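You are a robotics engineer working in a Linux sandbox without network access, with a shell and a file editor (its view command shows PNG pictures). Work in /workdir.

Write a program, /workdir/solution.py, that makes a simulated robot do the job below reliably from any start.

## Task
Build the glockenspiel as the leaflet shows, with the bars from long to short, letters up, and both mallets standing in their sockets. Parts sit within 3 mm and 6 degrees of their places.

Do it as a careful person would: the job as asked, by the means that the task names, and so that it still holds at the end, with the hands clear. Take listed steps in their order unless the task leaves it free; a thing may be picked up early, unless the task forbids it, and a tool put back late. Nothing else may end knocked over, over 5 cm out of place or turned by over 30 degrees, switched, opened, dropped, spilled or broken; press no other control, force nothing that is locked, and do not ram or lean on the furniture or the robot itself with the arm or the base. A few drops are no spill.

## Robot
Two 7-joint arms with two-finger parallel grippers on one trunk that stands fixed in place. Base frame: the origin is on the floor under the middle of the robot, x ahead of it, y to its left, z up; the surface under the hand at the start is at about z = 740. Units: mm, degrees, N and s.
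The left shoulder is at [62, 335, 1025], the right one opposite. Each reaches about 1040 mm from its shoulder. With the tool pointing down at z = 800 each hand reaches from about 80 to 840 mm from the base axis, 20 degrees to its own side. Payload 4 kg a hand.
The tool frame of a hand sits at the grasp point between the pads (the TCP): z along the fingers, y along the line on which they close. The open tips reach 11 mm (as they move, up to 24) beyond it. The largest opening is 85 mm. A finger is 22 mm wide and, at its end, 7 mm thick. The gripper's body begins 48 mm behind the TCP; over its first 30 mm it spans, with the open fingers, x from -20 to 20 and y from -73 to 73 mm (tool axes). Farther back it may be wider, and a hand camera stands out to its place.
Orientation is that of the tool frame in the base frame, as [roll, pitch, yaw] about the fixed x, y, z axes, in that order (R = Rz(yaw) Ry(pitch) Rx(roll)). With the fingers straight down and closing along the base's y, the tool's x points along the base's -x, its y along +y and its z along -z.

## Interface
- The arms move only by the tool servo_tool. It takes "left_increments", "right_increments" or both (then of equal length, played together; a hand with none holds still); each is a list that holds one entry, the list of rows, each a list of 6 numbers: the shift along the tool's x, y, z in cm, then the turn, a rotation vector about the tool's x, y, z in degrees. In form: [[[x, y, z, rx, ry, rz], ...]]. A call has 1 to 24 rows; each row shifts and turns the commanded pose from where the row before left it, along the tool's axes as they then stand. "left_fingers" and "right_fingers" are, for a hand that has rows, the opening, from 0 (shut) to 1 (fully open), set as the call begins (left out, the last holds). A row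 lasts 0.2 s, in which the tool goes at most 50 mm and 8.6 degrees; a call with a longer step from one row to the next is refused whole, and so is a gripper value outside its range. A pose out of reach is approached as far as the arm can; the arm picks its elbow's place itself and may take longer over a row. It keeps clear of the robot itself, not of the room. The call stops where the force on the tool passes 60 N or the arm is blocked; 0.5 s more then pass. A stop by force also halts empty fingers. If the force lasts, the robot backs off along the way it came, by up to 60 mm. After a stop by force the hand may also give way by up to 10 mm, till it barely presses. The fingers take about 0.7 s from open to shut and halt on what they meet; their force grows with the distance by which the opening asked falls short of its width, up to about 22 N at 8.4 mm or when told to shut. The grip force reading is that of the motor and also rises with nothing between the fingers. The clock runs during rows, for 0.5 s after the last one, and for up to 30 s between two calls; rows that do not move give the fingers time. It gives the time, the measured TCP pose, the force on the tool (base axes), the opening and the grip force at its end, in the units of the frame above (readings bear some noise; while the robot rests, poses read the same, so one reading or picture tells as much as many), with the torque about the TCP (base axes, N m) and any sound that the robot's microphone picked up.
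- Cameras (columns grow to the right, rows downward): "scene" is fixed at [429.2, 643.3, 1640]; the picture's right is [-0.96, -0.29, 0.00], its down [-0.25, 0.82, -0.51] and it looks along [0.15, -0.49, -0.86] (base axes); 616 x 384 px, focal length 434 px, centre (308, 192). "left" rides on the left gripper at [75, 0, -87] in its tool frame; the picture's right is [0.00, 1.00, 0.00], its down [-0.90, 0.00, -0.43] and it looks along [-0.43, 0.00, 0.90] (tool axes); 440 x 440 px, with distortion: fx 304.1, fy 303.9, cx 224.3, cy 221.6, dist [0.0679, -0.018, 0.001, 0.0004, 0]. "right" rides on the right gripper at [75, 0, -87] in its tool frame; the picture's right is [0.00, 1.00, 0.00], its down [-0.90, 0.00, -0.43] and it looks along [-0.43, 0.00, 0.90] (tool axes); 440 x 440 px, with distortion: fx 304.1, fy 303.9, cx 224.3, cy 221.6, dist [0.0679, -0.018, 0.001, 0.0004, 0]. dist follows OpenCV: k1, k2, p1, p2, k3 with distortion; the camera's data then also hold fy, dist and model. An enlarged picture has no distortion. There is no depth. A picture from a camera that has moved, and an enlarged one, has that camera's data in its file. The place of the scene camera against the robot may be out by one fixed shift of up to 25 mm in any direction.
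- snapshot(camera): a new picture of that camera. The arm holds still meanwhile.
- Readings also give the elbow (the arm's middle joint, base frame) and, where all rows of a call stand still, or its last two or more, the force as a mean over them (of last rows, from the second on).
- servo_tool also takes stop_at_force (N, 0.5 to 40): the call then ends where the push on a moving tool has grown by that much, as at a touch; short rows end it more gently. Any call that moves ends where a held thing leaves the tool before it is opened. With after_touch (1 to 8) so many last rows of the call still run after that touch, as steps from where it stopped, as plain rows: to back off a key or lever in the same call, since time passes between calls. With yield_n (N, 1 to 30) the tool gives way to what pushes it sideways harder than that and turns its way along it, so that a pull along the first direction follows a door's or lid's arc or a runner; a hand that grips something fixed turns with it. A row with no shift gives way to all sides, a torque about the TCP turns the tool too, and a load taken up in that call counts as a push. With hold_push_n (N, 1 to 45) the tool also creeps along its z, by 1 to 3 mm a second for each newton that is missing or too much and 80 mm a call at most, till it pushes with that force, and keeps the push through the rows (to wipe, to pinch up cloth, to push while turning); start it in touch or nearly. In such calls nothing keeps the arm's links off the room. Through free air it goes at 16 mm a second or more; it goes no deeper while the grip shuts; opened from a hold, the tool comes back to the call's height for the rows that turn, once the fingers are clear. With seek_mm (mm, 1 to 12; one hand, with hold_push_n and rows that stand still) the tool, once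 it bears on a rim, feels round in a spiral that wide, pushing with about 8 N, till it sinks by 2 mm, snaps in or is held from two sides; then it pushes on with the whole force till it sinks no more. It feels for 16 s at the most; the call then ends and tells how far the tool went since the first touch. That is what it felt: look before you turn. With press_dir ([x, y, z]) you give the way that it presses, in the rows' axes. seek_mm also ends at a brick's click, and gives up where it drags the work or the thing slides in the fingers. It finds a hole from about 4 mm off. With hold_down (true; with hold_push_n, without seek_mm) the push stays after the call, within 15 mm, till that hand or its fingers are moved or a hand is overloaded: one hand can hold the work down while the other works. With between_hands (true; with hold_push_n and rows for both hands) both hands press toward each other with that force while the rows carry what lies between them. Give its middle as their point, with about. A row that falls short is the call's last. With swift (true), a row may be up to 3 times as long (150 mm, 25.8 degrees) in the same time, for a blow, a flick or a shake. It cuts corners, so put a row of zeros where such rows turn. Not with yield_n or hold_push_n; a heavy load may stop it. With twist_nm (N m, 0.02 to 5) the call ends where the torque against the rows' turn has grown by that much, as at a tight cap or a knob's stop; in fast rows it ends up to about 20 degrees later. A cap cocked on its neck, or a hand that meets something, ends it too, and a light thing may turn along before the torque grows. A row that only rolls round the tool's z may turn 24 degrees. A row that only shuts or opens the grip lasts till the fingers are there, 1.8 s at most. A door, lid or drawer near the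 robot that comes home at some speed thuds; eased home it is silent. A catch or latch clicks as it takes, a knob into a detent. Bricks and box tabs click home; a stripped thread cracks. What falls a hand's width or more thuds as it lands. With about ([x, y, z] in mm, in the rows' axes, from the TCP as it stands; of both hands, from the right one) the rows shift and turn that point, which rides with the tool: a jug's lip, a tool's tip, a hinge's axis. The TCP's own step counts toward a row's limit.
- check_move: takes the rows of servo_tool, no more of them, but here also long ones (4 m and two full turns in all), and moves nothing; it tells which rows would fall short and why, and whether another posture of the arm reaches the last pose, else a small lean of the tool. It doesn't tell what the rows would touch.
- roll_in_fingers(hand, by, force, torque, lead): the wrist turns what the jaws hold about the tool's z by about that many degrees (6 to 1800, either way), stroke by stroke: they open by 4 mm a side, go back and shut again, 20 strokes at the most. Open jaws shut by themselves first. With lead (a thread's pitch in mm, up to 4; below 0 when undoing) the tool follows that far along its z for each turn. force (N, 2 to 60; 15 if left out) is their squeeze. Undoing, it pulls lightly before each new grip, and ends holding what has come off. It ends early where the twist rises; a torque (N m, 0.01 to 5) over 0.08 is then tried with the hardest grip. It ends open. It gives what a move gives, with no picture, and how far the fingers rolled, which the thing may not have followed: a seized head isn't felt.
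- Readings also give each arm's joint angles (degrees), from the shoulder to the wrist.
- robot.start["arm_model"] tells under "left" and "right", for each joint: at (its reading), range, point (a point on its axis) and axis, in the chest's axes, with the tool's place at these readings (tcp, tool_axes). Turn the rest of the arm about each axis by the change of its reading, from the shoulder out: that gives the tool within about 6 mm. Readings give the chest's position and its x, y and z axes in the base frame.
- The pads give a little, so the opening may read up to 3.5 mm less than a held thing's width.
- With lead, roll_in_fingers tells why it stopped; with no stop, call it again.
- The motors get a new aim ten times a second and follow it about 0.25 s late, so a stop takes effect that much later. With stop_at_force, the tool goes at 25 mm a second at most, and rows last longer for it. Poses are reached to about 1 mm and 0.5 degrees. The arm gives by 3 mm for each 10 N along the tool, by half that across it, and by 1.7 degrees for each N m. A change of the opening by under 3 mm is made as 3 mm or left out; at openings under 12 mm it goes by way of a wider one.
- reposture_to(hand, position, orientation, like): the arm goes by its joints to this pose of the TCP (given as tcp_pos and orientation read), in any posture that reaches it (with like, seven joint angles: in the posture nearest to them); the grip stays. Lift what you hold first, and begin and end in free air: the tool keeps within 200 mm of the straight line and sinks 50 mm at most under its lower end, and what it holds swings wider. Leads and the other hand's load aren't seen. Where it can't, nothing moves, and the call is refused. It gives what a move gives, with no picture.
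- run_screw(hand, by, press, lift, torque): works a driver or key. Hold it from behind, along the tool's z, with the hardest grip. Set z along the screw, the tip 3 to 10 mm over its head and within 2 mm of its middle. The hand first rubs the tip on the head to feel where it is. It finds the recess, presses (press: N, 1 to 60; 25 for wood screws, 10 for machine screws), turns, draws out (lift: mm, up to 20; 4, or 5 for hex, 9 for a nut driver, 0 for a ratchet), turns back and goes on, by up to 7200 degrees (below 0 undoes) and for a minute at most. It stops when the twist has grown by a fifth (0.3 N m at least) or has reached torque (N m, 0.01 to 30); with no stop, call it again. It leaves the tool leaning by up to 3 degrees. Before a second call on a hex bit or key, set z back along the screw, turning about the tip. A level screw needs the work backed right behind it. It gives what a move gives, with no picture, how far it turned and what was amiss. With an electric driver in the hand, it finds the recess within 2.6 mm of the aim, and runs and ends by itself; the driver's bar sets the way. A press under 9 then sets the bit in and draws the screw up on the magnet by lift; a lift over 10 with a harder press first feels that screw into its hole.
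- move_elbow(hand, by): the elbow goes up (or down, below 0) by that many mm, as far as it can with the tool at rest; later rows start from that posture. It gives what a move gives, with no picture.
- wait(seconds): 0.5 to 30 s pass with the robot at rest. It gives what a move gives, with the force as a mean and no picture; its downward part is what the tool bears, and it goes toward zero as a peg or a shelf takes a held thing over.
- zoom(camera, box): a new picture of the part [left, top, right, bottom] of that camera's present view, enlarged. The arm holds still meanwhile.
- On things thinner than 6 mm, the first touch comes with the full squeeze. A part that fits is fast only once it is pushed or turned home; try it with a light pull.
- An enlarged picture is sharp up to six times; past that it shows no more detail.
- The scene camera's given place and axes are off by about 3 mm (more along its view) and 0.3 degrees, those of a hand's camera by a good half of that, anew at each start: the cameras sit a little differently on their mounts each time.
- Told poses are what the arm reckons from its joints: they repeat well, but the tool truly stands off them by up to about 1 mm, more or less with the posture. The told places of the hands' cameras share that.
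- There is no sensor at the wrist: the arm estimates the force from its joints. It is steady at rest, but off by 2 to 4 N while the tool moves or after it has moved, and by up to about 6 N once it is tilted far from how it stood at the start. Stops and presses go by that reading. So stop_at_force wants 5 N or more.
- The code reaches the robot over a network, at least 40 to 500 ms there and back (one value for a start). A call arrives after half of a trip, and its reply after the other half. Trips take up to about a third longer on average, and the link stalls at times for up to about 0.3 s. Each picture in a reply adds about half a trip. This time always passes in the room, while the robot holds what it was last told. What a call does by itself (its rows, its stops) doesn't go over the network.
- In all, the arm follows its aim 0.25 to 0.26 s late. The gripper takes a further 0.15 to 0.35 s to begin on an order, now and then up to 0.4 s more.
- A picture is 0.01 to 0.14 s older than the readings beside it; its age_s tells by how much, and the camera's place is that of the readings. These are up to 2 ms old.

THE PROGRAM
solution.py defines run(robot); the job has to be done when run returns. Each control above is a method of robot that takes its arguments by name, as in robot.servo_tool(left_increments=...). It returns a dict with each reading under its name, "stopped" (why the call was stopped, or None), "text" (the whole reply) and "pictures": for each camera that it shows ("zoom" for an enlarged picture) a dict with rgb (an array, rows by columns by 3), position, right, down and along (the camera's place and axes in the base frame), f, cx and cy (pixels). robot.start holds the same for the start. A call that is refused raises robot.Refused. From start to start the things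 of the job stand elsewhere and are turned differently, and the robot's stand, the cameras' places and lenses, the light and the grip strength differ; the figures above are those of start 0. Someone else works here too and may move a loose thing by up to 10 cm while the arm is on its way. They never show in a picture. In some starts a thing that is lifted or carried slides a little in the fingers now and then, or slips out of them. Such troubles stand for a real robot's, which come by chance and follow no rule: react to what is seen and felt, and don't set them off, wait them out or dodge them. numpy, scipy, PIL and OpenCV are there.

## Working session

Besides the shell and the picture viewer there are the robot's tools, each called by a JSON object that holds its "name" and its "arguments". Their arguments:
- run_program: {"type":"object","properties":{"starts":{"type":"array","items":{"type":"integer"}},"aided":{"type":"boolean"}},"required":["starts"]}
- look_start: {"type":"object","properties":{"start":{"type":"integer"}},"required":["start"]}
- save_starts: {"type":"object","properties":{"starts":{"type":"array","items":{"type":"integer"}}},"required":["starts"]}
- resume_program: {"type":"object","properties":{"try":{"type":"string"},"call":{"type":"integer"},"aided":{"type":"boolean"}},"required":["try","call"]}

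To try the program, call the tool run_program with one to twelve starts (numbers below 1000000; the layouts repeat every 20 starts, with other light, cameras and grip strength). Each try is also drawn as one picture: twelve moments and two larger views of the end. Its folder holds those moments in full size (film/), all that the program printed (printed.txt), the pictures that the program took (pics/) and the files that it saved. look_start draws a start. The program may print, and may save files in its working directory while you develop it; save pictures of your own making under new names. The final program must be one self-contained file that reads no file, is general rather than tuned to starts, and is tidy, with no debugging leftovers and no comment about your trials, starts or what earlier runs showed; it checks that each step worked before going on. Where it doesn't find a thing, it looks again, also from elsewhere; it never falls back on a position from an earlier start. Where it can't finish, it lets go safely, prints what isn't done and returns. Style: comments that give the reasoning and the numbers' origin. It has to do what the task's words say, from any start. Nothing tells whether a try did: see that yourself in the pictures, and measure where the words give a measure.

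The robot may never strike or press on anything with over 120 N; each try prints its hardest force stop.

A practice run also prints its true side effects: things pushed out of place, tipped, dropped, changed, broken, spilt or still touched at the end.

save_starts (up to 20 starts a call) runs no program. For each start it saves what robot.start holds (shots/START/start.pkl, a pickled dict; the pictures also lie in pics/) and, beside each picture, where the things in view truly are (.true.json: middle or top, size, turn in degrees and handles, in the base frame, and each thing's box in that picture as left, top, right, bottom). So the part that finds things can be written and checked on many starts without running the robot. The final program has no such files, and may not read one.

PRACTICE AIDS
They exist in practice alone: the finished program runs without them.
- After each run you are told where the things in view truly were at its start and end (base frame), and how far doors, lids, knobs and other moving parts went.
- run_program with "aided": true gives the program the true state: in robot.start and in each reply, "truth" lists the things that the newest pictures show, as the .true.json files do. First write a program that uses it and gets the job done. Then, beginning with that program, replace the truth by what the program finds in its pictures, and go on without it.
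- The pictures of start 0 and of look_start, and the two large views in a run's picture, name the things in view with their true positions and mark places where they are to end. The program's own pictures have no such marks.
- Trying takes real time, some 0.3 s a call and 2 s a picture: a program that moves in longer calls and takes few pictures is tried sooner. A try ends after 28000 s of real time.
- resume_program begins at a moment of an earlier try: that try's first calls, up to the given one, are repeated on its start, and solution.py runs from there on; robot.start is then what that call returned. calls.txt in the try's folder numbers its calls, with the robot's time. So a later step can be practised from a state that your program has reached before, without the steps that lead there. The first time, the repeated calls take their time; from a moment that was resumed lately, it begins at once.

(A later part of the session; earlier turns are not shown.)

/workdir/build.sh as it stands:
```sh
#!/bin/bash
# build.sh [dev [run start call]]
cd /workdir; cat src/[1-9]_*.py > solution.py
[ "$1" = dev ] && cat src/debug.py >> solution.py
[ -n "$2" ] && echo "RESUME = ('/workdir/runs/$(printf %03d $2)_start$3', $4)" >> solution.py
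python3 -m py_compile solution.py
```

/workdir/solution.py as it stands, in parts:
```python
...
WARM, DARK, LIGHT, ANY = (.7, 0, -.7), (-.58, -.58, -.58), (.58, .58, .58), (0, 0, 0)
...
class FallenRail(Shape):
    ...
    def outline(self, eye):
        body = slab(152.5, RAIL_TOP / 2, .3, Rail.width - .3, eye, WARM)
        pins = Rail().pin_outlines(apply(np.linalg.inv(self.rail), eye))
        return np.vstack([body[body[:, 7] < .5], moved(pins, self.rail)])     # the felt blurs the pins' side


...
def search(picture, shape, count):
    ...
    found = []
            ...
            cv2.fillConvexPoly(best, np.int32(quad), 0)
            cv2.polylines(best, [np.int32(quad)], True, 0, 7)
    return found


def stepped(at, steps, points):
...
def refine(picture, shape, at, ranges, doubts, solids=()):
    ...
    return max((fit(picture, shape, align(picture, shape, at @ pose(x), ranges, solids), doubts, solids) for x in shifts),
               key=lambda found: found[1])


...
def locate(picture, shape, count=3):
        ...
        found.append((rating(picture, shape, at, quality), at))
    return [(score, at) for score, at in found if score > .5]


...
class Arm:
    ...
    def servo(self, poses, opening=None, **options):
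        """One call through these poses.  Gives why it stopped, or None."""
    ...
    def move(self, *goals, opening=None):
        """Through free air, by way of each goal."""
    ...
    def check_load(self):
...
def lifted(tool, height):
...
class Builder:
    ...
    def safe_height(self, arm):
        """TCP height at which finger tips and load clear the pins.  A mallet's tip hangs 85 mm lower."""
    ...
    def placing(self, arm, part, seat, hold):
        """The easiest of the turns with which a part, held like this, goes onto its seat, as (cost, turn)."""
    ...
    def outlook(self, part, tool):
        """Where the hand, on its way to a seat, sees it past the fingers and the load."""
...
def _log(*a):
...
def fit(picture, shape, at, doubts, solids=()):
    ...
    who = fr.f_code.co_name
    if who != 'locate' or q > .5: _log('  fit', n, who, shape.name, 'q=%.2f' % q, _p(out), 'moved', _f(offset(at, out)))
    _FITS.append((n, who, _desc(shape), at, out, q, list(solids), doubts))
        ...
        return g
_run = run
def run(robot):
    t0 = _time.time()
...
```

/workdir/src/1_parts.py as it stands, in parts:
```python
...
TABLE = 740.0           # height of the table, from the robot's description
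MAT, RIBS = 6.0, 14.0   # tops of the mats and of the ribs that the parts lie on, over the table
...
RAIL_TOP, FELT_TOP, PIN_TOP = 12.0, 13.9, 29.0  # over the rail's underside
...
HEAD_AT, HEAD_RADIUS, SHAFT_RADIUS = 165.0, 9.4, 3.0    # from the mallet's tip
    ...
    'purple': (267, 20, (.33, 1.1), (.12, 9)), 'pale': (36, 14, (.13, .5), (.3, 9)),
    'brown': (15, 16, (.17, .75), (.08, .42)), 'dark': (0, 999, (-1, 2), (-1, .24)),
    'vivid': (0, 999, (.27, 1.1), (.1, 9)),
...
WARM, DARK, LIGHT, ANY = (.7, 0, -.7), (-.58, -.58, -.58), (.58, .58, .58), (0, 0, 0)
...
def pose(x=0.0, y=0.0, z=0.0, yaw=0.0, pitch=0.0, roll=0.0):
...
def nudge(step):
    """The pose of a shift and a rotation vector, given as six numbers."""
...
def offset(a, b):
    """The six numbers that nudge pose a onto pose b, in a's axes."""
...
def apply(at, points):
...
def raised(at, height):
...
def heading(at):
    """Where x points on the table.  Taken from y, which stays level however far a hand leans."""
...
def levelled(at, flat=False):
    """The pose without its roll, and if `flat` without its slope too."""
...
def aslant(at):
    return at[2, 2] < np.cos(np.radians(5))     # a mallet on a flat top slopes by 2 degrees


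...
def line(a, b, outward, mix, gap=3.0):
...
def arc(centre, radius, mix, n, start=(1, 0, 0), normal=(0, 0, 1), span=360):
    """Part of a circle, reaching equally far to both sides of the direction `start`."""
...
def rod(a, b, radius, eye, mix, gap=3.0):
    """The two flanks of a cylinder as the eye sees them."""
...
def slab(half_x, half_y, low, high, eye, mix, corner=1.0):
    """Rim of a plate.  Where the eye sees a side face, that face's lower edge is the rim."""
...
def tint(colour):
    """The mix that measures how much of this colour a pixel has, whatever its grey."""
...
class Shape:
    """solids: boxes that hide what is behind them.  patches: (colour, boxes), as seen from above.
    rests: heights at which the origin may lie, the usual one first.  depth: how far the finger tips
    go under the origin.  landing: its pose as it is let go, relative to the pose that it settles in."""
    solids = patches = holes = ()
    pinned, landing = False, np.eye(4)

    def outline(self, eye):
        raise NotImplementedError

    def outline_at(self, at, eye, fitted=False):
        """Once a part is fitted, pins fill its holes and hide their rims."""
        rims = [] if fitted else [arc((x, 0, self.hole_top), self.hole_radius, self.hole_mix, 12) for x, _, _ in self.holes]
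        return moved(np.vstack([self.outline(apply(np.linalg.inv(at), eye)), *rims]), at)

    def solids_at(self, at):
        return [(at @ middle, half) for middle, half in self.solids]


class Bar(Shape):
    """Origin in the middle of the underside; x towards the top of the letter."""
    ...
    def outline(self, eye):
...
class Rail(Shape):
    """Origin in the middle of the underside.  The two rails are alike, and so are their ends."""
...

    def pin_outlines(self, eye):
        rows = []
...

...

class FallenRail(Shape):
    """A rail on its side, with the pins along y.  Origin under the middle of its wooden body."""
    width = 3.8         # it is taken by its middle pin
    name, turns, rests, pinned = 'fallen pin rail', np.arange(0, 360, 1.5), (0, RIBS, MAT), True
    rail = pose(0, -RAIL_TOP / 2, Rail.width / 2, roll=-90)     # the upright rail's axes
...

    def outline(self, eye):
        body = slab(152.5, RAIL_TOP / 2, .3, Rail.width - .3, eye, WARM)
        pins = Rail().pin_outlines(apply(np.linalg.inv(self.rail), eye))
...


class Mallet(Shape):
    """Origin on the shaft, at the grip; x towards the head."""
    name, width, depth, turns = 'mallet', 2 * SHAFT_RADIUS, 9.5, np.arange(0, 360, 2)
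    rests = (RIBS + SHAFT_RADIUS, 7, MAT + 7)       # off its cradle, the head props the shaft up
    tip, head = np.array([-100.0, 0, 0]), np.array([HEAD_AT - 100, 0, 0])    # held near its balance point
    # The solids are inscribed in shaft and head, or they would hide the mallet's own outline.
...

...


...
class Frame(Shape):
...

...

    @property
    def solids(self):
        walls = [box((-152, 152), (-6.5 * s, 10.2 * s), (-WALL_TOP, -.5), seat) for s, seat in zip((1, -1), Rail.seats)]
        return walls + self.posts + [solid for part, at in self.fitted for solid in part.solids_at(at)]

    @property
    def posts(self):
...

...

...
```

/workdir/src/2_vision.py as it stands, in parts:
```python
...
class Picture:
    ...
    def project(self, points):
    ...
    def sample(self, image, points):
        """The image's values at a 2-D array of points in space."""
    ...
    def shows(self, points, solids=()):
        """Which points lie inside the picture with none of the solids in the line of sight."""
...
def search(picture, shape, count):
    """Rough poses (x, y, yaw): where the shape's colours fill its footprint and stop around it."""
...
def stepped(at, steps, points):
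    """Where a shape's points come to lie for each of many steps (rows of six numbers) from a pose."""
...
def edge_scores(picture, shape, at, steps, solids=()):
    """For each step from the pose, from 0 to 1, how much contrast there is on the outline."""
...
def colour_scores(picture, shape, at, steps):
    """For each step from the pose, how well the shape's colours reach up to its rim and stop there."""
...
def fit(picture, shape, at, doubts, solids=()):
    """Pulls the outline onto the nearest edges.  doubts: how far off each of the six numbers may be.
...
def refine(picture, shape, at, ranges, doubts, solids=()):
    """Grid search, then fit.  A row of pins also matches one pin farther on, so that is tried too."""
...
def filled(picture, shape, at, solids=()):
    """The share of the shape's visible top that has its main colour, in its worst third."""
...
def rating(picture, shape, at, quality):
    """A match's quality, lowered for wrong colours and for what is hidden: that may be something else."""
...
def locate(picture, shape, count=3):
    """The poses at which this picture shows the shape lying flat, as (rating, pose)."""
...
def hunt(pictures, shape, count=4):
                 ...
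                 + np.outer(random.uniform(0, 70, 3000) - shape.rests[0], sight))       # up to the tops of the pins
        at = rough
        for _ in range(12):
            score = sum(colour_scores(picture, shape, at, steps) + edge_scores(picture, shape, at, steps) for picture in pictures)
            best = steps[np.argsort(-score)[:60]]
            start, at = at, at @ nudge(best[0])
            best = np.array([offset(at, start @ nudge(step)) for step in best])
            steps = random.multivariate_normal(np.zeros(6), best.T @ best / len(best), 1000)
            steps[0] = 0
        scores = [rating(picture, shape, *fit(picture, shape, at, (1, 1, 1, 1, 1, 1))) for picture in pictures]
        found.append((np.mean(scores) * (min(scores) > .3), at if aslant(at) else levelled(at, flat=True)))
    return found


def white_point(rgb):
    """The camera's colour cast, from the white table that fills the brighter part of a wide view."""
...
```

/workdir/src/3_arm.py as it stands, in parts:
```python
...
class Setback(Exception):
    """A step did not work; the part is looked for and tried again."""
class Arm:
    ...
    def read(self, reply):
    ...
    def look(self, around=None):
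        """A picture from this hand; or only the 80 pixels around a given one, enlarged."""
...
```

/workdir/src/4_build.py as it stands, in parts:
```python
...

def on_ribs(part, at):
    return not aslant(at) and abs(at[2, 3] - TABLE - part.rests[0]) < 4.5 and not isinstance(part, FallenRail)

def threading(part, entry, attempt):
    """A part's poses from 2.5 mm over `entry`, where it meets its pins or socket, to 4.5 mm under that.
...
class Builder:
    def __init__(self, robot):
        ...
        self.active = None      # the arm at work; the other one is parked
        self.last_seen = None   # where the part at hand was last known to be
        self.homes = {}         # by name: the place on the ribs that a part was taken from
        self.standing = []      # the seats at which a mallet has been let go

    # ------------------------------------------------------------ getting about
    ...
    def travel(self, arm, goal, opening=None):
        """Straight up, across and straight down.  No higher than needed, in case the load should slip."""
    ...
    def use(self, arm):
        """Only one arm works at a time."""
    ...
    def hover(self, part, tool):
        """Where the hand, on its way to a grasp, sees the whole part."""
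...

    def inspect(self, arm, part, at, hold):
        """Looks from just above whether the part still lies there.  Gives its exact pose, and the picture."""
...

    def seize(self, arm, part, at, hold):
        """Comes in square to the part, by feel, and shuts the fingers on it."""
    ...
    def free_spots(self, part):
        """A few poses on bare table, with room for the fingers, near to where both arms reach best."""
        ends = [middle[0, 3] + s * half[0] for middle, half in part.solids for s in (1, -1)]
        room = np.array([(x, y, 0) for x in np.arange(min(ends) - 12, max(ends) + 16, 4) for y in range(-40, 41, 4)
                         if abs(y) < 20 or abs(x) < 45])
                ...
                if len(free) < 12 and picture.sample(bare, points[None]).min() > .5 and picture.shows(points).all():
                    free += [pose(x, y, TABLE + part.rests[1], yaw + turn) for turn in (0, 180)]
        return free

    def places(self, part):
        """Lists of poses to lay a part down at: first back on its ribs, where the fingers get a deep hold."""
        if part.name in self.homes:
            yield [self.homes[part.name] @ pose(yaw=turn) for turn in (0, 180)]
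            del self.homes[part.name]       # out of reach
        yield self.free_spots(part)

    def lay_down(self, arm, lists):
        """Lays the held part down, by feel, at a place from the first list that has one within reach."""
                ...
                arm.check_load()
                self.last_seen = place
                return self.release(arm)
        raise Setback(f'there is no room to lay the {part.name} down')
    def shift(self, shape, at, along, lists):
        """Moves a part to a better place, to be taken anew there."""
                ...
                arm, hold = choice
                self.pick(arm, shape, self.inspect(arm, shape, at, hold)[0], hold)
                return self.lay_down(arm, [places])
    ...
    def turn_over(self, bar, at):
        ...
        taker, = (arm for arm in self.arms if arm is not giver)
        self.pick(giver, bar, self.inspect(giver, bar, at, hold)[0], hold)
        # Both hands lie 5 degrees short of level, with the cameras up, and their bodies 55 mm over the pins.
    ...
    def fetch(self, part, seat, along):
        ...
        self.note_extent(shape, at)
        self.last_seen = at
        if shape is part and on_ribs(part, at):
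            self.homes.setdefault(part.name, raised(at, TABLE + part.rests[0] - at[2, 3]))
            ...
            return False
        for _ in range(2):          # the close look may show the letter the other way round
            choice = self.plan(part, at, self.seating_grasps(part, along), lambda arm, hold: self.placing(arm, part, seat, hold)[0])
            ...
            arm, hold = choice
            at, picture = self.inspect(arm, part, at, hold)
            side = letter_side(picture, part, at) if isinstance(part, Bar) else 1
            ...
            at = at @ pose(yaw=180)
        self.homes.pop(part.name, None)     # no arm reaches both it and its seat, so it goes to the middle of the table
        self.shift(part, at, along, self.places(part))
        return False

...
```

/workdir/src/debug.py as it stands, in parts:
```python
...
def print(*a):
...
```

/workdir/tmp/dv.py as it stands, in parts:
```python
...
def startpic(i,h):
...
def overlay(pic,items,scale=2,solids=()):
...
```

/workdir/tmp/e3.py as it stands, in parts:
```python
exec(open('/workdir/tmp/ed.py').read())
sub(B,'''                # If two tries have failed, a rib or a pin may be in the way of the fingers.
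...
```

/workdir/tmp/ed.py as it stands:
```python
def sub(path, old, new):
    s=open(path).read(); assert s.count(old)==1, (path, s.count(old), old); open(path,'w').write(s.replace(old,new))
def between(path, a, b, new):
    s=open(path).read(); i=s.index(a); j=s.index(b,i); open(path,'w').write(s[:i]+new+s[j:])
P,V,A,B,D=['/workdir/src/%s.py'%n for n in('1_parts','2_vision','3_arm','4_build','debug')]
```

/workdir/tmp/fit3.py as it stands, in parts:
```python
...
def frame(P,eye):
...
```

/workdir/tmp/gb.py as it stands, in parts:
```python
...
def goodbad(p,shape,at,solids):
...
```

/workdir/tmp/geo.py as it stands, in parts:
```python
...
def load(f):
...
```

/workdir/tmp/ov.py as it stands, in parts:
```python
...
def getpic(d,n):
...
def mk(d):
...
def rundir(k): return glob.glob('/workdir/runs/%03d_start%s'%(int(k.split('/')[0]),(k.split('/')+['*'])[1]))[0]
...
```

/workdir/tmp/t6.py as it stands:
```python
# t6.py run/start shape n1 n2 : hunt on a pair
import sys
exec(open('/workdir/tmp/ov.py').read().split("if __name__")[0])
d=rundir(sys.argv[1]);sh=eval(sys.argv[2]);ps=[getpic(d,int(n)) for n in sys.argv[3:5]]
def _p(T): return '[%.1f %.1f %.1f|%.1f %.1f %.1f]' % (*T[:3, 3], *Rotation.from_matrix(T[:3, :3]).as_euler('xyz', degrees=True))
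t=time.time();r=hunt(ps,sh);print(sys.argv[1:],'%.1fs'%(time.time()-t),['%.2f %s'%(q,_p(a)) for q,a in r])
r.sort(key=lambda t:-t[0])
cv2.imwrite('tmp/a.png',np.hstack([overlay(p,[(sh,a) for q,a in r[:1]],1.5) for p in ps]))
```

View /workdir/tmp/a.png

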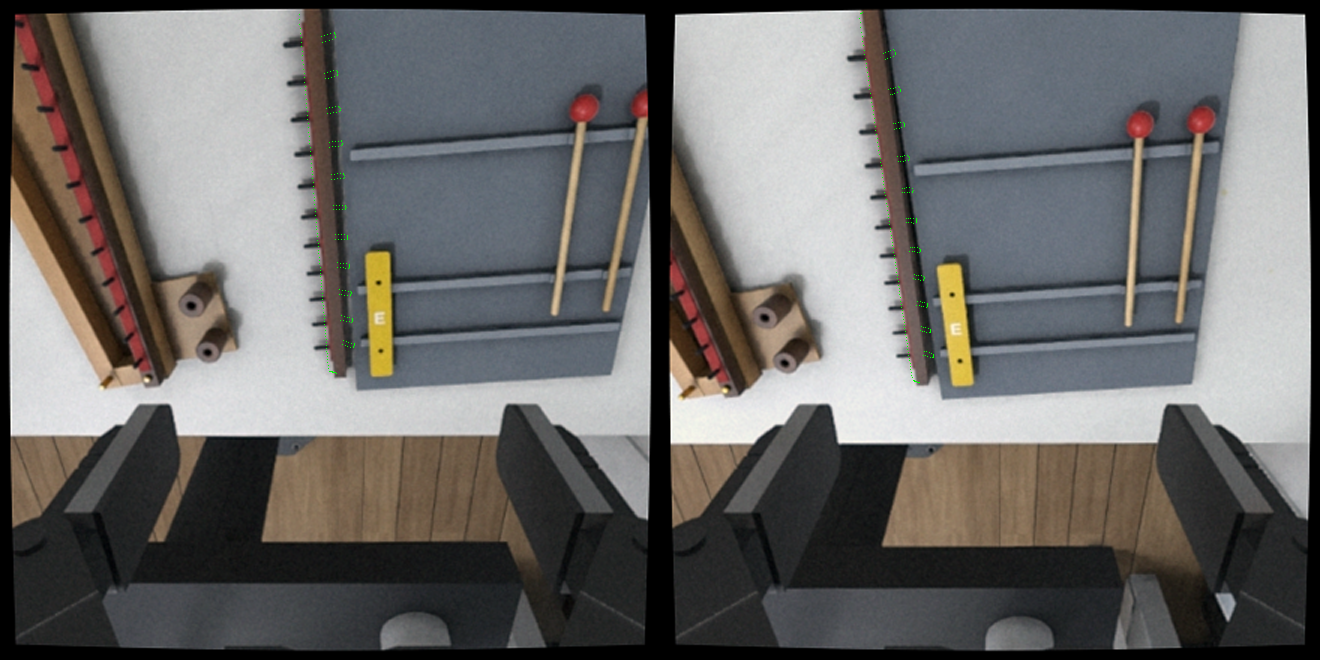

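```bash
cd /workdir && cat > tmp/t7.py <<'EOF'
import sys
exec(open('/workdir/tmp/ov.py').read().split("if __name__")[0])
def _p(T): return '[%.1f %.1f %.1f|%.1f %.1f %.1f]' % (*T[:3, 3], *Rotation.from_matrix(T[:3, :3]).as_euler('xyz', degrees=True))
d=rundir('15/14');sh=FallenRail()
for n in (6,8,9,13,14,16):
    p=getpic(d,n);at,q=refine(p,sh,pose(630,-219.5,740,2.9),(3,3,0,0,0,1),(2,2,2,0,0,1))
    pts=apply(at,[(x,0,13.8) for x in (-100,0,100)])
    print(n,'q %.2f'%q,'filled %.2f'%filled(p,sh,at),'view %.2f'%p.shows(sh.outline_at(at,p.eye)[:,:3]).mean(),np.round(p.sample(p.hsv,pts[None])[0],2).tolist(),[_p(a) for a in search(p,sh,3)])
for k in ('15/0','15/19','15/4','13/3','13/12'):
    F=pickle.load(open(rundir(k)+'/fits.pkl','rb'))
    print(k,[('%s%.0f'%(f[2][0][0],f[3][2,3]-740-mk(f[2]).rests[0])) for f in F if f[1]=='inspect' and f[5]>.8][:22])
EOF
python3 tmp/t7.py
```

```text
6 q 0.00 filled 0.00 view 0.00 [[0.0, 0.0, 0.0], [0.0, 0.0, 0.0], [0.0, 0.0, 0.0]] []
8 q 0.59 filled 0.00 view 0.38 [[18.290000915527344, 0.30000001192092896, 0.4000000059604645], [0.0, 0.0, 0.0], [0.0, 0.0, 0.0]] ['[572.5 -220.0 740.0|0.0 0.0 -175.5]', '[245.0 65.0 740.0|0.0 0.0 163.5]', '[237.5 -622.5 740.0|0.0 0.0 -165.0]']
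9 q 0.40 filled 0.00 view 0.96 [[9.529999732971191, 0.20000000298023224, 0.4699999988079071], [12.579999923706055, 0.23999999463558197, 0.4300000071525574], [18.1200008392334, 0.3700000047683716, 0.4000000059604645]] ['[657.5 -220.0 740.0|0.0 0.0 3.0]', '[530.0 -57.5 740.0|0.0 0.0 6.0]', '[352.5 82.5 740.0|0.0 0.0 163.5]']
13 q 0.82 filled 0.10 view 0.40 [[20.940000534057617, 0.38999998569488525, 0.3799999952316284], [0.0, 0.0, 0.0], [0.0, 0.0, 0.0]] ['[505.0 -230.0 740.0|0.0 0.0 7.5]', '[245.0 367.5 740.0|0.0 0.0 163.5]', '[220.0 207.5 740.0|0.0 0.0 90.0]']
14 q 0.86 filled 0.50 view 1.00 [[21.510000228881836, 0.38999998569488525, 0.3400000035762787], [19.270000457763672, 0.4300000071525574, 0.33000001311302185], [20.040000915527344, 0.41999998688697815, 0.3100000023841858]] ['[627.5 -220.0 740.0|0.0 0.0 3.0]', '[637.5 -47.5 740.0|0.0 0.0 7.5]', '[232.5 -195.0 740.0|0.0 0.0 90.0]']
16 q 0.64 filled 0.46 view 0.87 [[18.600000381469727, 0.25999999046325684, 0.3700000047683716], [17.219999313354492, 0.30000001192092896, 0.3400000035762787], [19.790000915527344, 0.38999998569488525, 0.3499999940395355]] ['[630.0 -215.0 740.0|0.0 0.0 -175.5]', '[622.5 -50.0 740.0|0.0 0.0 7.5]', '[615.0 -30.0 740.0|0.0 0.0 7.5]']
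15/0 ['R0', 'R-0', 'B-1', 'B-1', 'B0', 'B-0', 'B-2', 'B-0', 'B-1', 'B0', 'B-1', 'B0', 'B1', 'B-1', 'M5', 'M0', 'M0', 'M0', 'M-11']
15/19 ['R3', 'B3', 'B-12', 'B-1', 'B1', 'B1', 'B-1', 'B0', 'B-1', 'B0', 'B1', 'B-1', 'B-1', 'M2', 'M0', 'M-1', 'M0']
15/4 ['R1', 'B-3', 'B-3', 'B1', 'B-2', 'B-0', 'B0', 'B1', 'B-0', 'B0', 'B-9', 'B-18', 'B-17', 'B-17', 'B-18', 'B-17', 'B-17', 'B-17', 'B-17']
13/3 ['R-3', 'R-2', 'B0', 'B2', 'B-2', 'B1', 'B0', 'B1', 'B-0', 'B1', 'B0', 'B2', 'B0', 'B-0', 'B0', 'B-0', 'B-2', 'M-11', 'M-11', 'M-12', 'M6', 'M6']
13/12 ['R-1', 'R-1', 'B0', 'B2', 'B1', 'B1', 'B-0', 'B0', 'B1', 'B2', 'B1', 'B1', 'B1', 'M-2', 'M4', 'M3', 'M1', 'M2', 'M2', 'M4', 'M2']
```

```bash
cd /workdir && cat > tmp/t8.py <<'EOF'
import sys
exec(open('/workdir/tmp/gb.py').read().split("d=rundir(sys")[0])
d=rundir('15/14');sh=FallenRail();ims=[]
for n in (9,14,16,15):
    p=getpic(d,n);at,q=refine(p,sh,pose(630,-219.5,740,2.9),(3,3,0,0,0,1),(2,2,2,0,0,1));sc=3
    im=overlay(p,[],sc);uv,a,b=goodbad(p,sh,at,[])
    for u,x,y in zip(uv,a,b): cv2.circle(im,tuple(int(t) for t in np.round((u+.5)*sc-.5)),1,(0,255,0) if x and y else (255,128,0) if x else (255,0,255),-1)
    c=np.median(uv,0)*sc;ang=np.degrees(np.arctan2(*(p.project(apply(at,(100,0,0)))-p.project(apply(at,(-100,0,0))))[::-1]))
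    M=cv2.getRotationMatrix2D(tuple(c),ang,1);M[:,2]+=np.array((550,75))-c
    ims.append(cv2.warpAffine(im,M,(1100,150)));print(n,q)
cv2.imwrite('tmp/a.png',np.vstack(ims))
EOF
python3 tmp/t8.py
```

```text
9 0.3974358974358974
14 0.8589743589743589
16 0.6402877697841727
15 0.9166666666666666
```

View /workdir/tmp/a.png

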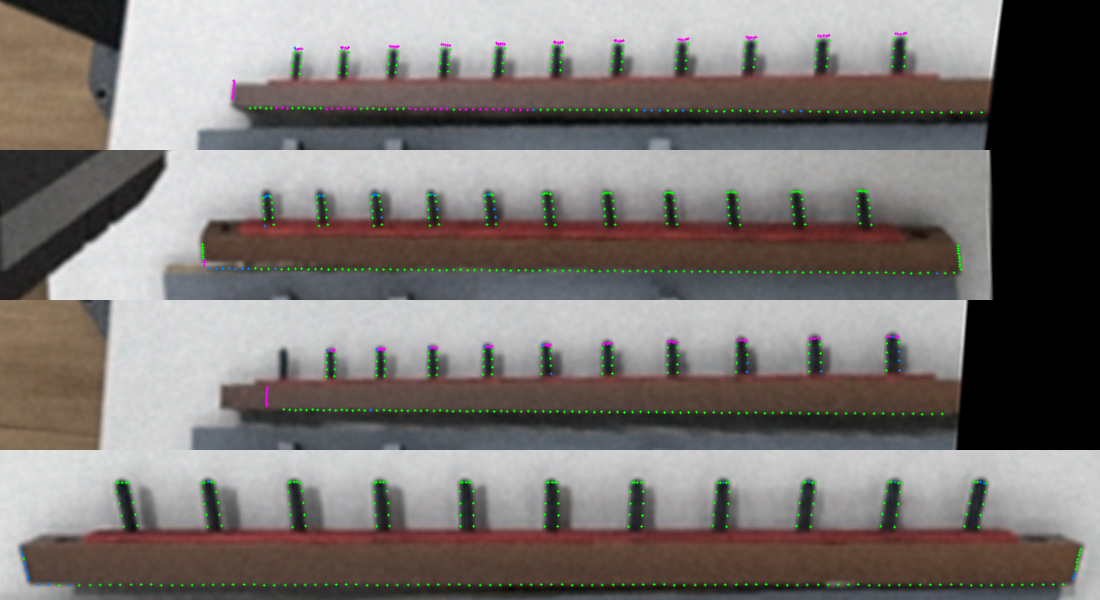

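```bash
cd /workdir && cat > tmp/e4.py <<'EOF'
exec(open('/workdir/tmp/ed.py').read())
between(P,"    def pin_outlines(self, eye):","class FallenRail",'''    def outline(self, eye):
        rows = [slab(134.8, 5, RAIL_TOP, FELT_TOP, eye, tint('red'))]
        for x in self.pins:
            away = np.array([x - eye[0], -eye[1], 0]) + 1e-6
            rows.append(arc((x, 0, PIN_TOP - 1.3), 1.9, DARK, 5, away, span=150))    # under the tip's chamfer
            rows.append(rod((x, 0, FELT_TOP), (x, 0, PIN_TOP - 2), 1.9, eye, DARK))
        return np.vstack(rows)


''')
between(P,"        body = slab(152.5, RAIL_TOP / 2","class Mallet",'''        body = slab(152.5, RAIL_TOP / 2, .3, Rail.width - .3, eye, ANY)
        rows = [body[body[:, 7] < .5]]      # the felt blurs the pins' side
        root, tip, z = FELT_TOP - RAIL_TOP / 2, PIN_TOP - RAIL_TOP / 2, Rail.width / 2
        for x in Rail.pins:
            rows += [rod((x, root + 2, z), (x, tip - 2, z), 1.9, eye, DARK), line((x - 1, tip, z), (x + 1, tip, z), (0, 1, 0), DARK)]
        return np.vstack(rows)


''')
sub(P,"'brown': (15, 16, (.17, .75), (.08, .42))","'brown': (15, 16, (.14, .75), (.08, .52))")
sub(P,"    pinned, landing = False, np.eye(4)\n","    pinned, slope, landing = False, 0.0, np.eye(4)\n")
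sub(P,"    rests = (RIBS + SHAFT_RADIUS, 7, MAT + 7)       # off its cradle, the head props the shaft up\n","    rests, slope = (RIBS + SHAFT_RADIUS, 6.9, MAT + 6.9), -2.2      # off the ribs, the head props the shaft up\n")
sub(P,'''    rests: heights at which the origin may lie, the usual one first.  depth: how far the finger tips
    go under the origin.  landing: its pose as it is let go, relative to the pose that it settles in."""''','''    rests: heights of the origin when it lies on ribs, table or mat.  slope: its pitch on the table.
    depth: how far the finger tips go under the origin.  landing: its pose as it is let go, in the
    axes of the pose that it then settles in."""''')
sub(P,"np.arange(0, 360, 1.5), (0, RIBS, MAT), True","np.arange(0, 360, 1.5), (RIBS, 0, MAT), True")
sub(P,"np.cos(np.radians(5))     # a mallet on a flat top slopes by 2 degrees","np.cos(np.radians(7))     # twice what two wide views can tell")
between(V,"        at = rough\n        for _ in range(12):","        scores = [rating(",'''        at = rough
        for _ in range(12):
            score = sum(colour_scores(picture, shape, at, steps) + edge_scores(picture, shape, at, steps) for picture in pictures)
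            # Flat is likelier than aslant, and nothing lies in the table or floats over the pins.
            origin, up = stepped(at, steps, np.array([(0, 0, 0), (0, 0, 1)])).transpose(1, 0, 2)
            score -= .3 * np.linalg.norm((up - origin)[:, :2], axis=1)
            ends = stepped(at, steps, shape.ends)[..., 2].min(1) - TABLE
            score -= np.abs(ends - np.clip(ends, -4, 65)) / 10
            best = steps[np.argsort(-score)[:60]]
            start, at = at, at @ nudge(best[0])
            best = np.array([offset(at, start @ nudge(step)) for step in best])
            steps = random.multivariate_normal(np.zeros(6), best.T @ best / len(best), 1000)
            steps[0] = 0
''')
sub(P,'''    def solids_at(self, at):''','''    @property
    def ends(self):
        reach = [middle[0, 3] + s * half[0] for middle, half in self.solids for s in (1, -1)]
        return np.array([(min(reach), 0, 0), (max(reach), 0, 0)])

    def solids_at(self, at):''')
between(B,"def on_ribs(","def threading(","")
sub(B,'''        ends = [middle[0, 3] + s * half[0] for middle, half in part.solids for s in (1, -1)]
        room = np.array([(x, y, 0) for x in np.arange(min(ends) - 12, max(ends) + 16, 4) for y''','''        room = np.array([(x, y, 0) for x in np.arange(*(part.ends[:, 0] + (-12, 16)), 4) for y''')
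sub(B,"TABLE + part.rests[1], yaw + turn) for","TABLE + part.rests[1], yaw + turn, part.slope) for")
sub(B,"        self.homes = {}         # by name: the place on the ribs that a part was taken from\n","        self.home = None        # a good place for it to lie, of known height: where it was first, or was laid down\n")
between(B,"    def inspect(","    def seize(",'''    def inspect(self, arm, part, at, hold, at_home):
        """Looks from just above whether the part still lies there.  Gives its exact pose, and the picture.
        At home, its height and slope are known."""
        self.use(arm)
        for sight in self.sights:
            sight.stale.append(at)
        self.travel(arm, self.hover(part, levelled(at) @ hold), opening=part.width + (9 if isinstance(part, FallenRail) else 14))
        picture = arm.look()
        tilt = 0 if at_home else 4
        seen, quality = refine(picture, part, at, (9, 9, 0, 0, 0, 3), (4, 4, 4, tilt, tilt, 2))
        if quality < (.7 if at_home else .55):      # what lies among other things has a less clean outline
            raise Setback(f'the {part.name} no longer lies where it was seen')
        too_high = seen[2, 3] - at[2, 3]
        if at_home and abs(too_high) < 3.5:
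            if isinstance(part, Mallet):        # too slim to show its distance well
                seen, _ = fit(picture, part, raised(seen, -too_high), (4, 4, 0, 0, 0, 2))
            else:                               # the difference is the camera's
                arm.mount += arm.tool[:3, :3].T @ (0, 0, -too_high)
                picture.eye -= (0, 0, too_high)
                seen = raised(seen, -too_high)
        return seen, picture

''')
between(B,"    def places(","    def lay_down(",'''    def places(self, part):
        """Lists of poses to lay a part down at: at home, either way round, or else on bare table."""
        if self.home is not None:
            yield [self.home, self.home @ pose(yaw=180, pitch=2 * part.slope * (self.home[2, 3] < TABLE + RIBS))]
        yield self.free_spots(part)

''')
sub(B,"                self.last_seen = place\n","                self.home = self.last_seen = place\n")
sub(B,"self.inspect(arm, shape, at, hold)[0]","self.inspect(arm, shape, at, hold, at_home=False)[0]")
sub(B,"self.inspect(giver, bar, at, hold)[0]","self.inspect(giver, bar, at, hold, at_home=True)[0]")
sub(B,"at, picture = self.inspect(arm, part, at, hold)","at, picture = self.inspect(arm, part, at, hold, at_home=True)")
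between(B,"        self.last_seen = at\n        if shape is part and on_ribs","        for _ in range(2):          # the close",'''        lies_flat = shape is part and not aslant(at)
        if self.last_seen is None and lies_flat and abs(at[2, 3] - TABLE - part.rests[0]) < 7:
            self.home = raised(at, TABLE + part.rests[0] - at[2, 3])
        self.last_seen = at
        if not lies_flat or self.home is None or np.linalg.norm((at - self.home)[:3, 3]) > 15:
            self.shift(shape, at, along, self.places(part))
            return False
        at = pose(*at[:2, 3], yaw=heading(at) - heading(self.home)) @ pose(*-self.home[:2, 3]) @ self.home
''')
sub(B,'''        self.homes.pop(part.name, None)     # no arm reaches both it and its seat, so it goes to the middle of the table
        self.shift(part, at, along, self.places(part))
''','''        self.shift(part, at, along, [self.free_spots(part)])    # no arm reaches both it and its seat
''')
sub(B,"            self.homes.pop(part.name, None)\n","            self.home = None\n")
sub(B,'''        self.last_seen = None
        for attempt''','''        self.last_seen = None
        if not isinstance(part, Rail):      # a fallen rail can be stood up where the other one lay
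            self.home = None
        for attempt''')
EOF
python3 tmp/e4.py && ./build.sh dev && python3 tmp/t8.py; python3 tmp/t6.py 15/14 'FallenRail()' 9 8; python3 tmp/t6.py 15/14 'Mallet()' 9 8;   python3 tmp/t6.py 15/14 'Rail()' 13 14; python3 tmp/t6.py 15/14 'Bar(7)' 10 11; python3 tmp/t6.py 15/14 'Bar(0)' 10 11; python3 tmp/t6.py 15/14 'FallenRail()' 14 9; python3 tmp/t1.py 14 0 2
```

```text
9 0.7642276422764228
14 0.7368421052631579
16 0.8947368421052632
15 0.7154471544715447
['15/14', 'FallenRail()', '9', '8'] 7.2s ['0.00 [632.4 -220.4 736.9|33.2 0.3 -177.3]', '0.00 [637.3 -74.4 774.0|3.9 -6.3 -0.7]', '0.00 [330.4 -340.6 810.2|0.0 0.0 79.1]', '0.00 [508.3 -226.9 751.7|0.0 0.0 -171.3]']
['15/14', 'Mallet()', '9', '8'] 4.3s ['0.83 [646.7 -454.5 759.1|0.0 0.0 4.2]', '0.83 [643.6 -409.6 759.6|0.0 0.0 4.1]', '0.00 [647.5 -423.0 773.7|0.0 0.0 20.7]', '0.00 [773.1 -408.3 770.6|0.0 0.0 174.3]']
['15/14', 'Rail()', '13', '14'] 3.3s ['0.74 [631.8 -37.9 767.7|0.0 0.0 7.5]', '0.74 [631.8 -37.9 767.7|0.0 0.0 7.4]', '0.00 [615.9 188.6 772.4|0.0 0.0 178.7]', '0.00 [434.3 212.8 737.4|0.0 0.0 179.9]']
['15/14', 'Bar(7)', '10', '11'] 2.5s ['1.00 [520.3 216.4 750.1|0.0 0.0 0.1]', '1.00 [520.2 216.4 750.2|0.0 0.0 0.0]', '1.00 [520.3 216.4 750.1|0.0 0.0 0.1]', '0.00 [573.8 217.3 752.0|0.0 0.0 -178.7]']
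['15/14', 'Bar(0)', '10', '11'] 1.6s ['0.00 [503.5 213.8 742.4|0.0 0.0 1.8]', '0.44 [530.2 222.2 771.1|-9.1 -25.0 8.1]']
['15/14', 'FallenRail()', '14', '9'] 6.9s ['0.76 [629.4 -221.7 736.0|-8.0 -0.0 3.5]', '0.00 [636.6 -38.6 767.9|16.7 -0.5 -172.4]', '0.00 [632.7 -46.2 774.0|0.0 0.0 6.0]', '0.00 [238.2 -290.5 746.0|0.0 0.0 90.9]']
14 14s Ba0: 0.89/3+ | Ba1: 1.00/3+ | Ba3: 0.99/3+ | Ba4: 0.92/3+ | Ba5: 1.00/4+ | Ba6: 0.94/3+ | Ba7: 1.00/3+ 0.56/1540 | Ba8: 0.92/3+ | Ba9: 1.00/2+ | Ba10: 0.89/2+ | Fr: 0.71/3 | Ra: 0.73/3 | Fa: | Ma: | Ba2: 0.97/3+
0 15s Ba0: 0.98/2+ | Ba1: 1.00/2+ | Ba3: 1.00/3+ | Ba4: 0.93/2+ | Ba5: 1.00/2+ | Ba6: 0.83/3+ | Ba7: 1.00/2+ | Ba8: 0.82/3+ | Ba9: 1.00/1+ | Ba10: 0.86/3+ | Fr: 0.91/2 | Ra: 0.83/3 0.50/47 | Fa: | Ma: 0.70/3 0.80/3 | Ba2: 1.00/3+
2 14s Ba0: 1.00/2+ | Ba1: 1.00/1+ | Ba3: 1.00/1+ | Ba4: 1.00/4+ | Ba5: 1.00/1+ | Ba6: 0.96/2+ | Ba7: 1.00/1+ 0.56/1530 | Ba8: 1.00/2+ | Ba9: 1.00/1+ | Ba10: 0.92/2+ | Fr: 0.56/1 | Ra: 0.93/1 0.83/0 0.57/103 | Fa: | Ma: 0.75/2 | Ba2: 0.94/1+ 0.67/660
```

```bash
cd /workdir && python3 tmp/t8.py >/dev/null; cat > tmp/t9.py <<'EOF'
exec(open('/workdir/tmp/dv.py').read())
pic=startpic(14,'left')
for q,at in locate(pic,Bar(7)): print(q,at[:3,3])
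print([a[:3,3] for a in search(pic,Bar(7),3)])
pic=startpic(2,'right')
for q,at in locate(pic,Bar(2)): print(q,at[:3,3])
EOF
python3 tmp/t9.py
```

```text
1.0 [524.18849456 212.73975908 752.6075986 ]
0.5555555555555556 [669.80026412 262.47446559 755.37036779]
[array([525. , 212.5, 754. ]), array([672.5, 262.5, 754. ]), array([732.5, 262.5, 754. ])]
0.9444444444444444 [ 457.72228496 -218.63238612  755.1015939 ]
0.6747159090909091 [ 391.56990797 -221.17546209  754.845068  ]
```

View /workdir/tmp/a.png

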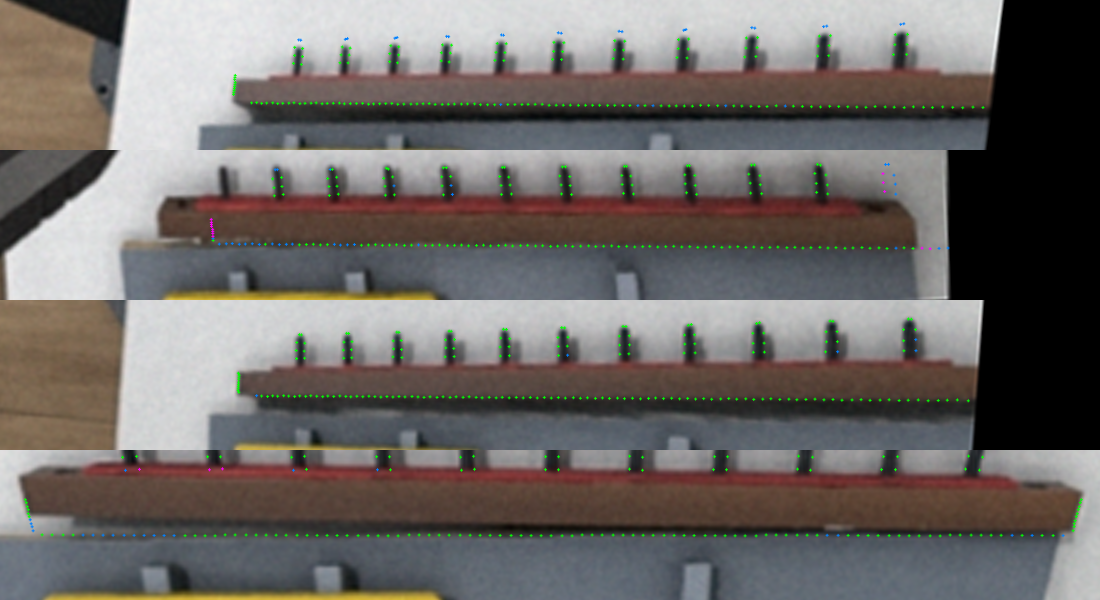

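```bash
cd /workdir && cat > tmp/e5.py <<'EOF'
exec(open('/workdir/tmp/ed.py').read())
sub(P,'''Rail.width - .3, eye, ANY)
        rows = [body''','''Rail.width - .3, eye, WARM)
        body[np.abs(body[:, 6]) > .5, 9:] = ANY     # the ends are often grey with glare
        rows = [body''')
sub(V,"               key=lambda found: found[1])","               key=lambda found: found[1] + edge_scores(picture, shape, found[0], np.zeros((1, 6)), solids)[0])")
sub(V,"for score, at in found if score > .5]","for score, at in found if score > .6]")
sub(V,'''            cv2.polylines(best, [np.int32(quad)], True, 0, 7)
    return found''','''            cv2.polylines(best, [np.int32(quad)], True, 0, 7)
    if isinstance(shape, FallenRail):       # its shadow is as dark as its pins
        found += [at @ pose(yaw=180) for at in found]
    return found''')
sub(D,"_run = run\n",'''_insert = Builder.insert
def _insert2(self, arm, part, seat, attempt):
    n = len(self.frame.fitted)
    if 'DROPS' in globals() and n in DROPS and n not in _ST.setdefault('dropped', set()):
        _ST['dropped'].add(n); rng = np.random.default_rng(int(abs(self.frame_at[0, 3]) * 1000) + n)
        hold = np.linalg.inv(arm.load[1]); turn = self.placing(arm, part, seat, hold)[1]
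        goal = self.outlook(part, self.frame_at @ seat @ turn @ hold)
        way = arm.way(*(lifted(t, self.safe_height(arm)) for t in (arm.aim, goal)), 10, arm.last_joint)[0] + [goal]
        k = min(len(way) - 1, int(len(way) * rng.uniform(.0, 1.25)))
        arm.move(lifted(arm.aim, self.safe_height(arm)), way[k]); _log('DROP', k, len(way), _p(arm.tool @ arm.load[1]))
        arm.servo([arm.aim], part.width + 14); arm.servo([arm.aim], 0); arm.check_load()
    return _insert(self, arm, part, seat, attempt)
Builder.insert = _insert2
_hunt = hunt
def hunt(pictures, shape, count=4):
    r = _hunt(pictures, shape, count); _log('  hunt', [p.n for p in pictures], shape.name, *['%.2f %s' % (q, _p(a)) for q, a in r if q > .3]); return r
_run = run
''')
sub(D,"    if who != 'locate' or q > .5:","    if who not in ('locate', 'hunt'):")
EOF
python3 tmp/e5.py && python3 tmp/t8.py;  python3 tmp/t6.py 15/14 'FallenRail()' 9 8; ./build.sh dev && echo "DROPS = range(15)" >> solution.py
```

```text
9 0.5121951219512195
14 0.8699186991869918
16 0.8947368421052632
15 0.967479674796748
['15/14', 'FallenRail()', '9', '8'] 12.0s ['0.00 [632.2 -220.5 736.1|34.1 0.0 -177.3]', '0.00 [554.9 -48.5 736.1|0.0 0.0 6.4]', '0.00 [286.0 -343.7 762.9|0.0 0.0 92.1]', '0.00 [569.6 -227.6 773.0|0.0 0.0 -176.7]', '0.00 [631.1 -219.3 737.3|0.0 0.0 4.5]', '0.00 [634.3 -42.5 737.2|15.5 0.1 -172.6]', '0.00 [284.3 -320.5 759.2|0.0 0.0 -85.9]', '0.00 [484.0 -227.2 739.1|0.0 0.0 4.0]']
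```

{"name": "run_program", "arguments": {"starts": [14,1]}}

```text
start 14: the program ran to its end; ended at 510 s after 222 calls; force stops 0; side effects: none; picture: runs/016_start14/film.png
truly, at the start (base frame, mm): glockenspiel frame middle [633.0, -32.0, 763.0], turned -169.0 degrees; pin rail middle [629.0, -211.0, 747.0], turned 3.0 degrees; pin rail middle [629.0, -360.0, 768.0], turned 4.0 degrees; long red chime bar middle [687.0, 265.0, 756.0], turned -90.0 degrees; long orange chime bar middle [523.0, 265.0, 756.0], turned -90.0 degrees; long yellow chime bar middle [540.0, -263.0, 756.0], turned -86.0 degrees; long green chime bar middle [523.0, 165.0, 756.0], turned -90.0 degrees; teal chime bar middle [687.0, 365.0, 756.0], turned -90.0 degrees; blue chime bar middle [523.0, 365.0, 756.0], turned -90.0 degrees; purple chime bar middle [687.0, 165.0, 756.0], turned -90.0 degrees; short red chime bar middle [523.0, 215.0, 756.0], turned -90.0 degrees; short orange chime bar middle [687.0, 315.0, 756.0], turned -90.0 degrees; short yellow chime bar middle [523.0, 315.0, 756.0], turned -90.0 degrees; short green chime bar middle [687.0, 215.0, 756.0], turned -90.0 degrees; wooden mallet middle [630.0, -412.0, 757.0], turned -86.0 degrees; wooden mallet middle [633.0, -457.0, 757.0], turned -86.0 degrees
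truly, at the end (base frame, mm): glockenspiel frame middle [633.0, -32.0, 763.0], turned -169.0 degrees; pin rail middle [567.0, 62.0, 767.0], turned 16.0 degrees; pin rail middle [566.0, 83.0, 747.0], turned 4.0 degrees; long red chime bar middle [687.0, 265.0, 756.0], turned -90.0 degrees; long orange chime bar middle [523.0, 265.0, 756.0], turned -90.0 degrees; long yellow chime bar middle [540.0, -263.0, 756.0], turned -86.0 degrees; long green chime bar middle [523.0, 165.0, 756.0], turned -90.0 degrees; teal chime bar middle [687.0, 365.0, 756.0], turned -90.0 degrees; blue chime bar middle [523.0, 365.0, 756.0], turned -90.0 degrees; short red chime bar middle [523.0, 215.0, 756.0], turned -90.0 degrees; short orange chime bar middle [687.0, 315.0, 756.0], turned -90.0 degrees; short yellow chime bar middle [523.0, 315.0, 756.0], turned -90.0 degrees; wooden mallet middle [630.0, -412.0, 757.0], turned -86.0 degrees; wooden mallet middle [633.0, -457.0, 757.0], turned -86.0 degrees; closet door middle [477.0, -766.0, 1056.0], slid to 880.0 (shut 0.0, open 880.0); rail and mallet board middle [628.0, -357.0, 748.0], turned -86.0 degrees
truly, parts that move: closet door slides from 0 (shut) to 880 (open) mm: 880 at the start, 880 to 880 on the way, 880 at the end
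the fingers missed the fallen pin rail
the pin rail slipped out of the fingers
the pin rail no longer lies where it was seen
the pin rail no longer lies where it was seen
the pin rail no longer lies where it was seen
Not put on: pin rail, pin rail, 130 mm red bar, 125 mm orange bar, 120 mm yellow bar, 115 mm green bar, 110 mm teal bar, 105 mm blue bar, 100 mm purple bar, 95 mm red bar, 90 mm orange bar, 85 mm yellow bar, 80 mm green bar, mallet, mallet

start 1: the program ran to its end; ended at 279 s after 147 calls; force stops 0; side effects: none; picture: runs/016_start1/film.png
truly, at the start (base frame, mm): glockenspiel frame middle [556.0, -57.0, 763.0], turned -24.0 degrees; pin rail middle [555.0, -318.0, 768.0], turned 0.0 degrees; pin rail middle [555.0, -368.0, 768.0], turned 0.0 degrees; long red chime bar middle [642.0, 269.0, 756.0], turned -88.0 degrees; long orange chime bar middle [478.0, 263.0, 756.0], turned -88.0 degrees; long yellow chime bar middle [473.0, -265.0, 756.0], turned -90.0 degrees; long green chime bar middle [482.0, 163.0, 756.0], turned -88.0 degrees; teal chime bar middle [637.0, 369.0, 756.0], turned -88.0 degrees; blue chime bar middle [474.0, 362.0, 756.0], turned -88.0 degrees; purple chime bar middle [646.0, 169.0, 756.0], turned -88.0 degrees; short red chime bar middle [480.0, 213.0, 756.0], turned -88.0 degrees; short orange chime bar middle [639.0, 319.0, 756.0], turned -88.0 degrees; short yellow chime bar middle [476.0, 313.0, 756.0], turned -88.0 degrees; short green chime bar middle [644.0, 219.0, 756.0], turned -88.0 degrees; wooden mallet middle [552.0, -420.0, 757.0], turned -90.0 degrees; wooden mallet middle [552.0, -465.0, 757.0], turned -90.0 degrees
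truly, at the end (base frame, mm): glockenspiel frame middle [556.0, -57.0, 763.0], turned -24.0 degrees; pin rail middle [555.0, -318.0, 768.0], turned 0.0 degrees; pin rail middle [557.0, -336.0, 768.0], turned 1.0 degrees; long red chime bar middle [642.0, 269.0, 756.0], turned -88.0 degrees; long orange chime bar middle [478.0, 263.0, 756.0], turned -88.0 degrees; long yellow chime bar middle [473.0, -265.0, 756.0], turned -90.0 degrees; long green chime bar middle [482.0, 163.0, 756.0], turned -88.0 degrees; teal chime bar middle [637.0, 369.0, 756.0], turned -88.0 degrees; blue chime bar middle [474.0, 362.0, 756.0], turned -88.0 degrees; purple chime bar middle [646.0, 169.0, 756.0], turned -88.0 degrees; short red chime bar middle [480.0, 213.0, 756.0], turned -88.0 degrees; short orange chime bar middle [639.0, 319.0, 756.0], turned -88.0 degrees; short yellow chime bar middle [476.0, 313.0, 756.0], turned -88.0 degrees; short green chime bar middle [644.0, 219.0, 756.0], turned -88.0 degrees; wooden mallet middle [552.0, -420.0, 757.0], turned -90.0 degrees; wooden mallet middle [552.0, -465.0, 757.0], turned -90.0 degrees
the pin rail slipped out of the fingers
something is in the way of the fingers at the pin rail
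something is in the way of the fingers at the pin rail
something is in the way of the fingers at the pin rail
something is in the way of the fingers at the pin rail
something is in the way of the fingers at the pin rail
something is in the way of the fingers at the pin rail
something is in the way of the fingers at the pin rail
something is in the way of the fingers at the pin rail
something is in the way of the fingers at the pin rail
something is in the way of the fingers at the pin rail
something is in the way of the fingers at the pin rail
something is in the way of the fingers at the pin rail
something is in the way of the fingers at the pin rail
Not put on: pin rail, pin rail, 130 mm red bar, 125 mm orange bar, 120 mm yellow bar, 115 mm green bar, 110 mm teal bar, 105 mm blue bar, 100 mm purple bar, 95 mm red bar, 90 mm orange bar, 85 mm yellow bar, 80 mm green bar, mallet, mallet
```

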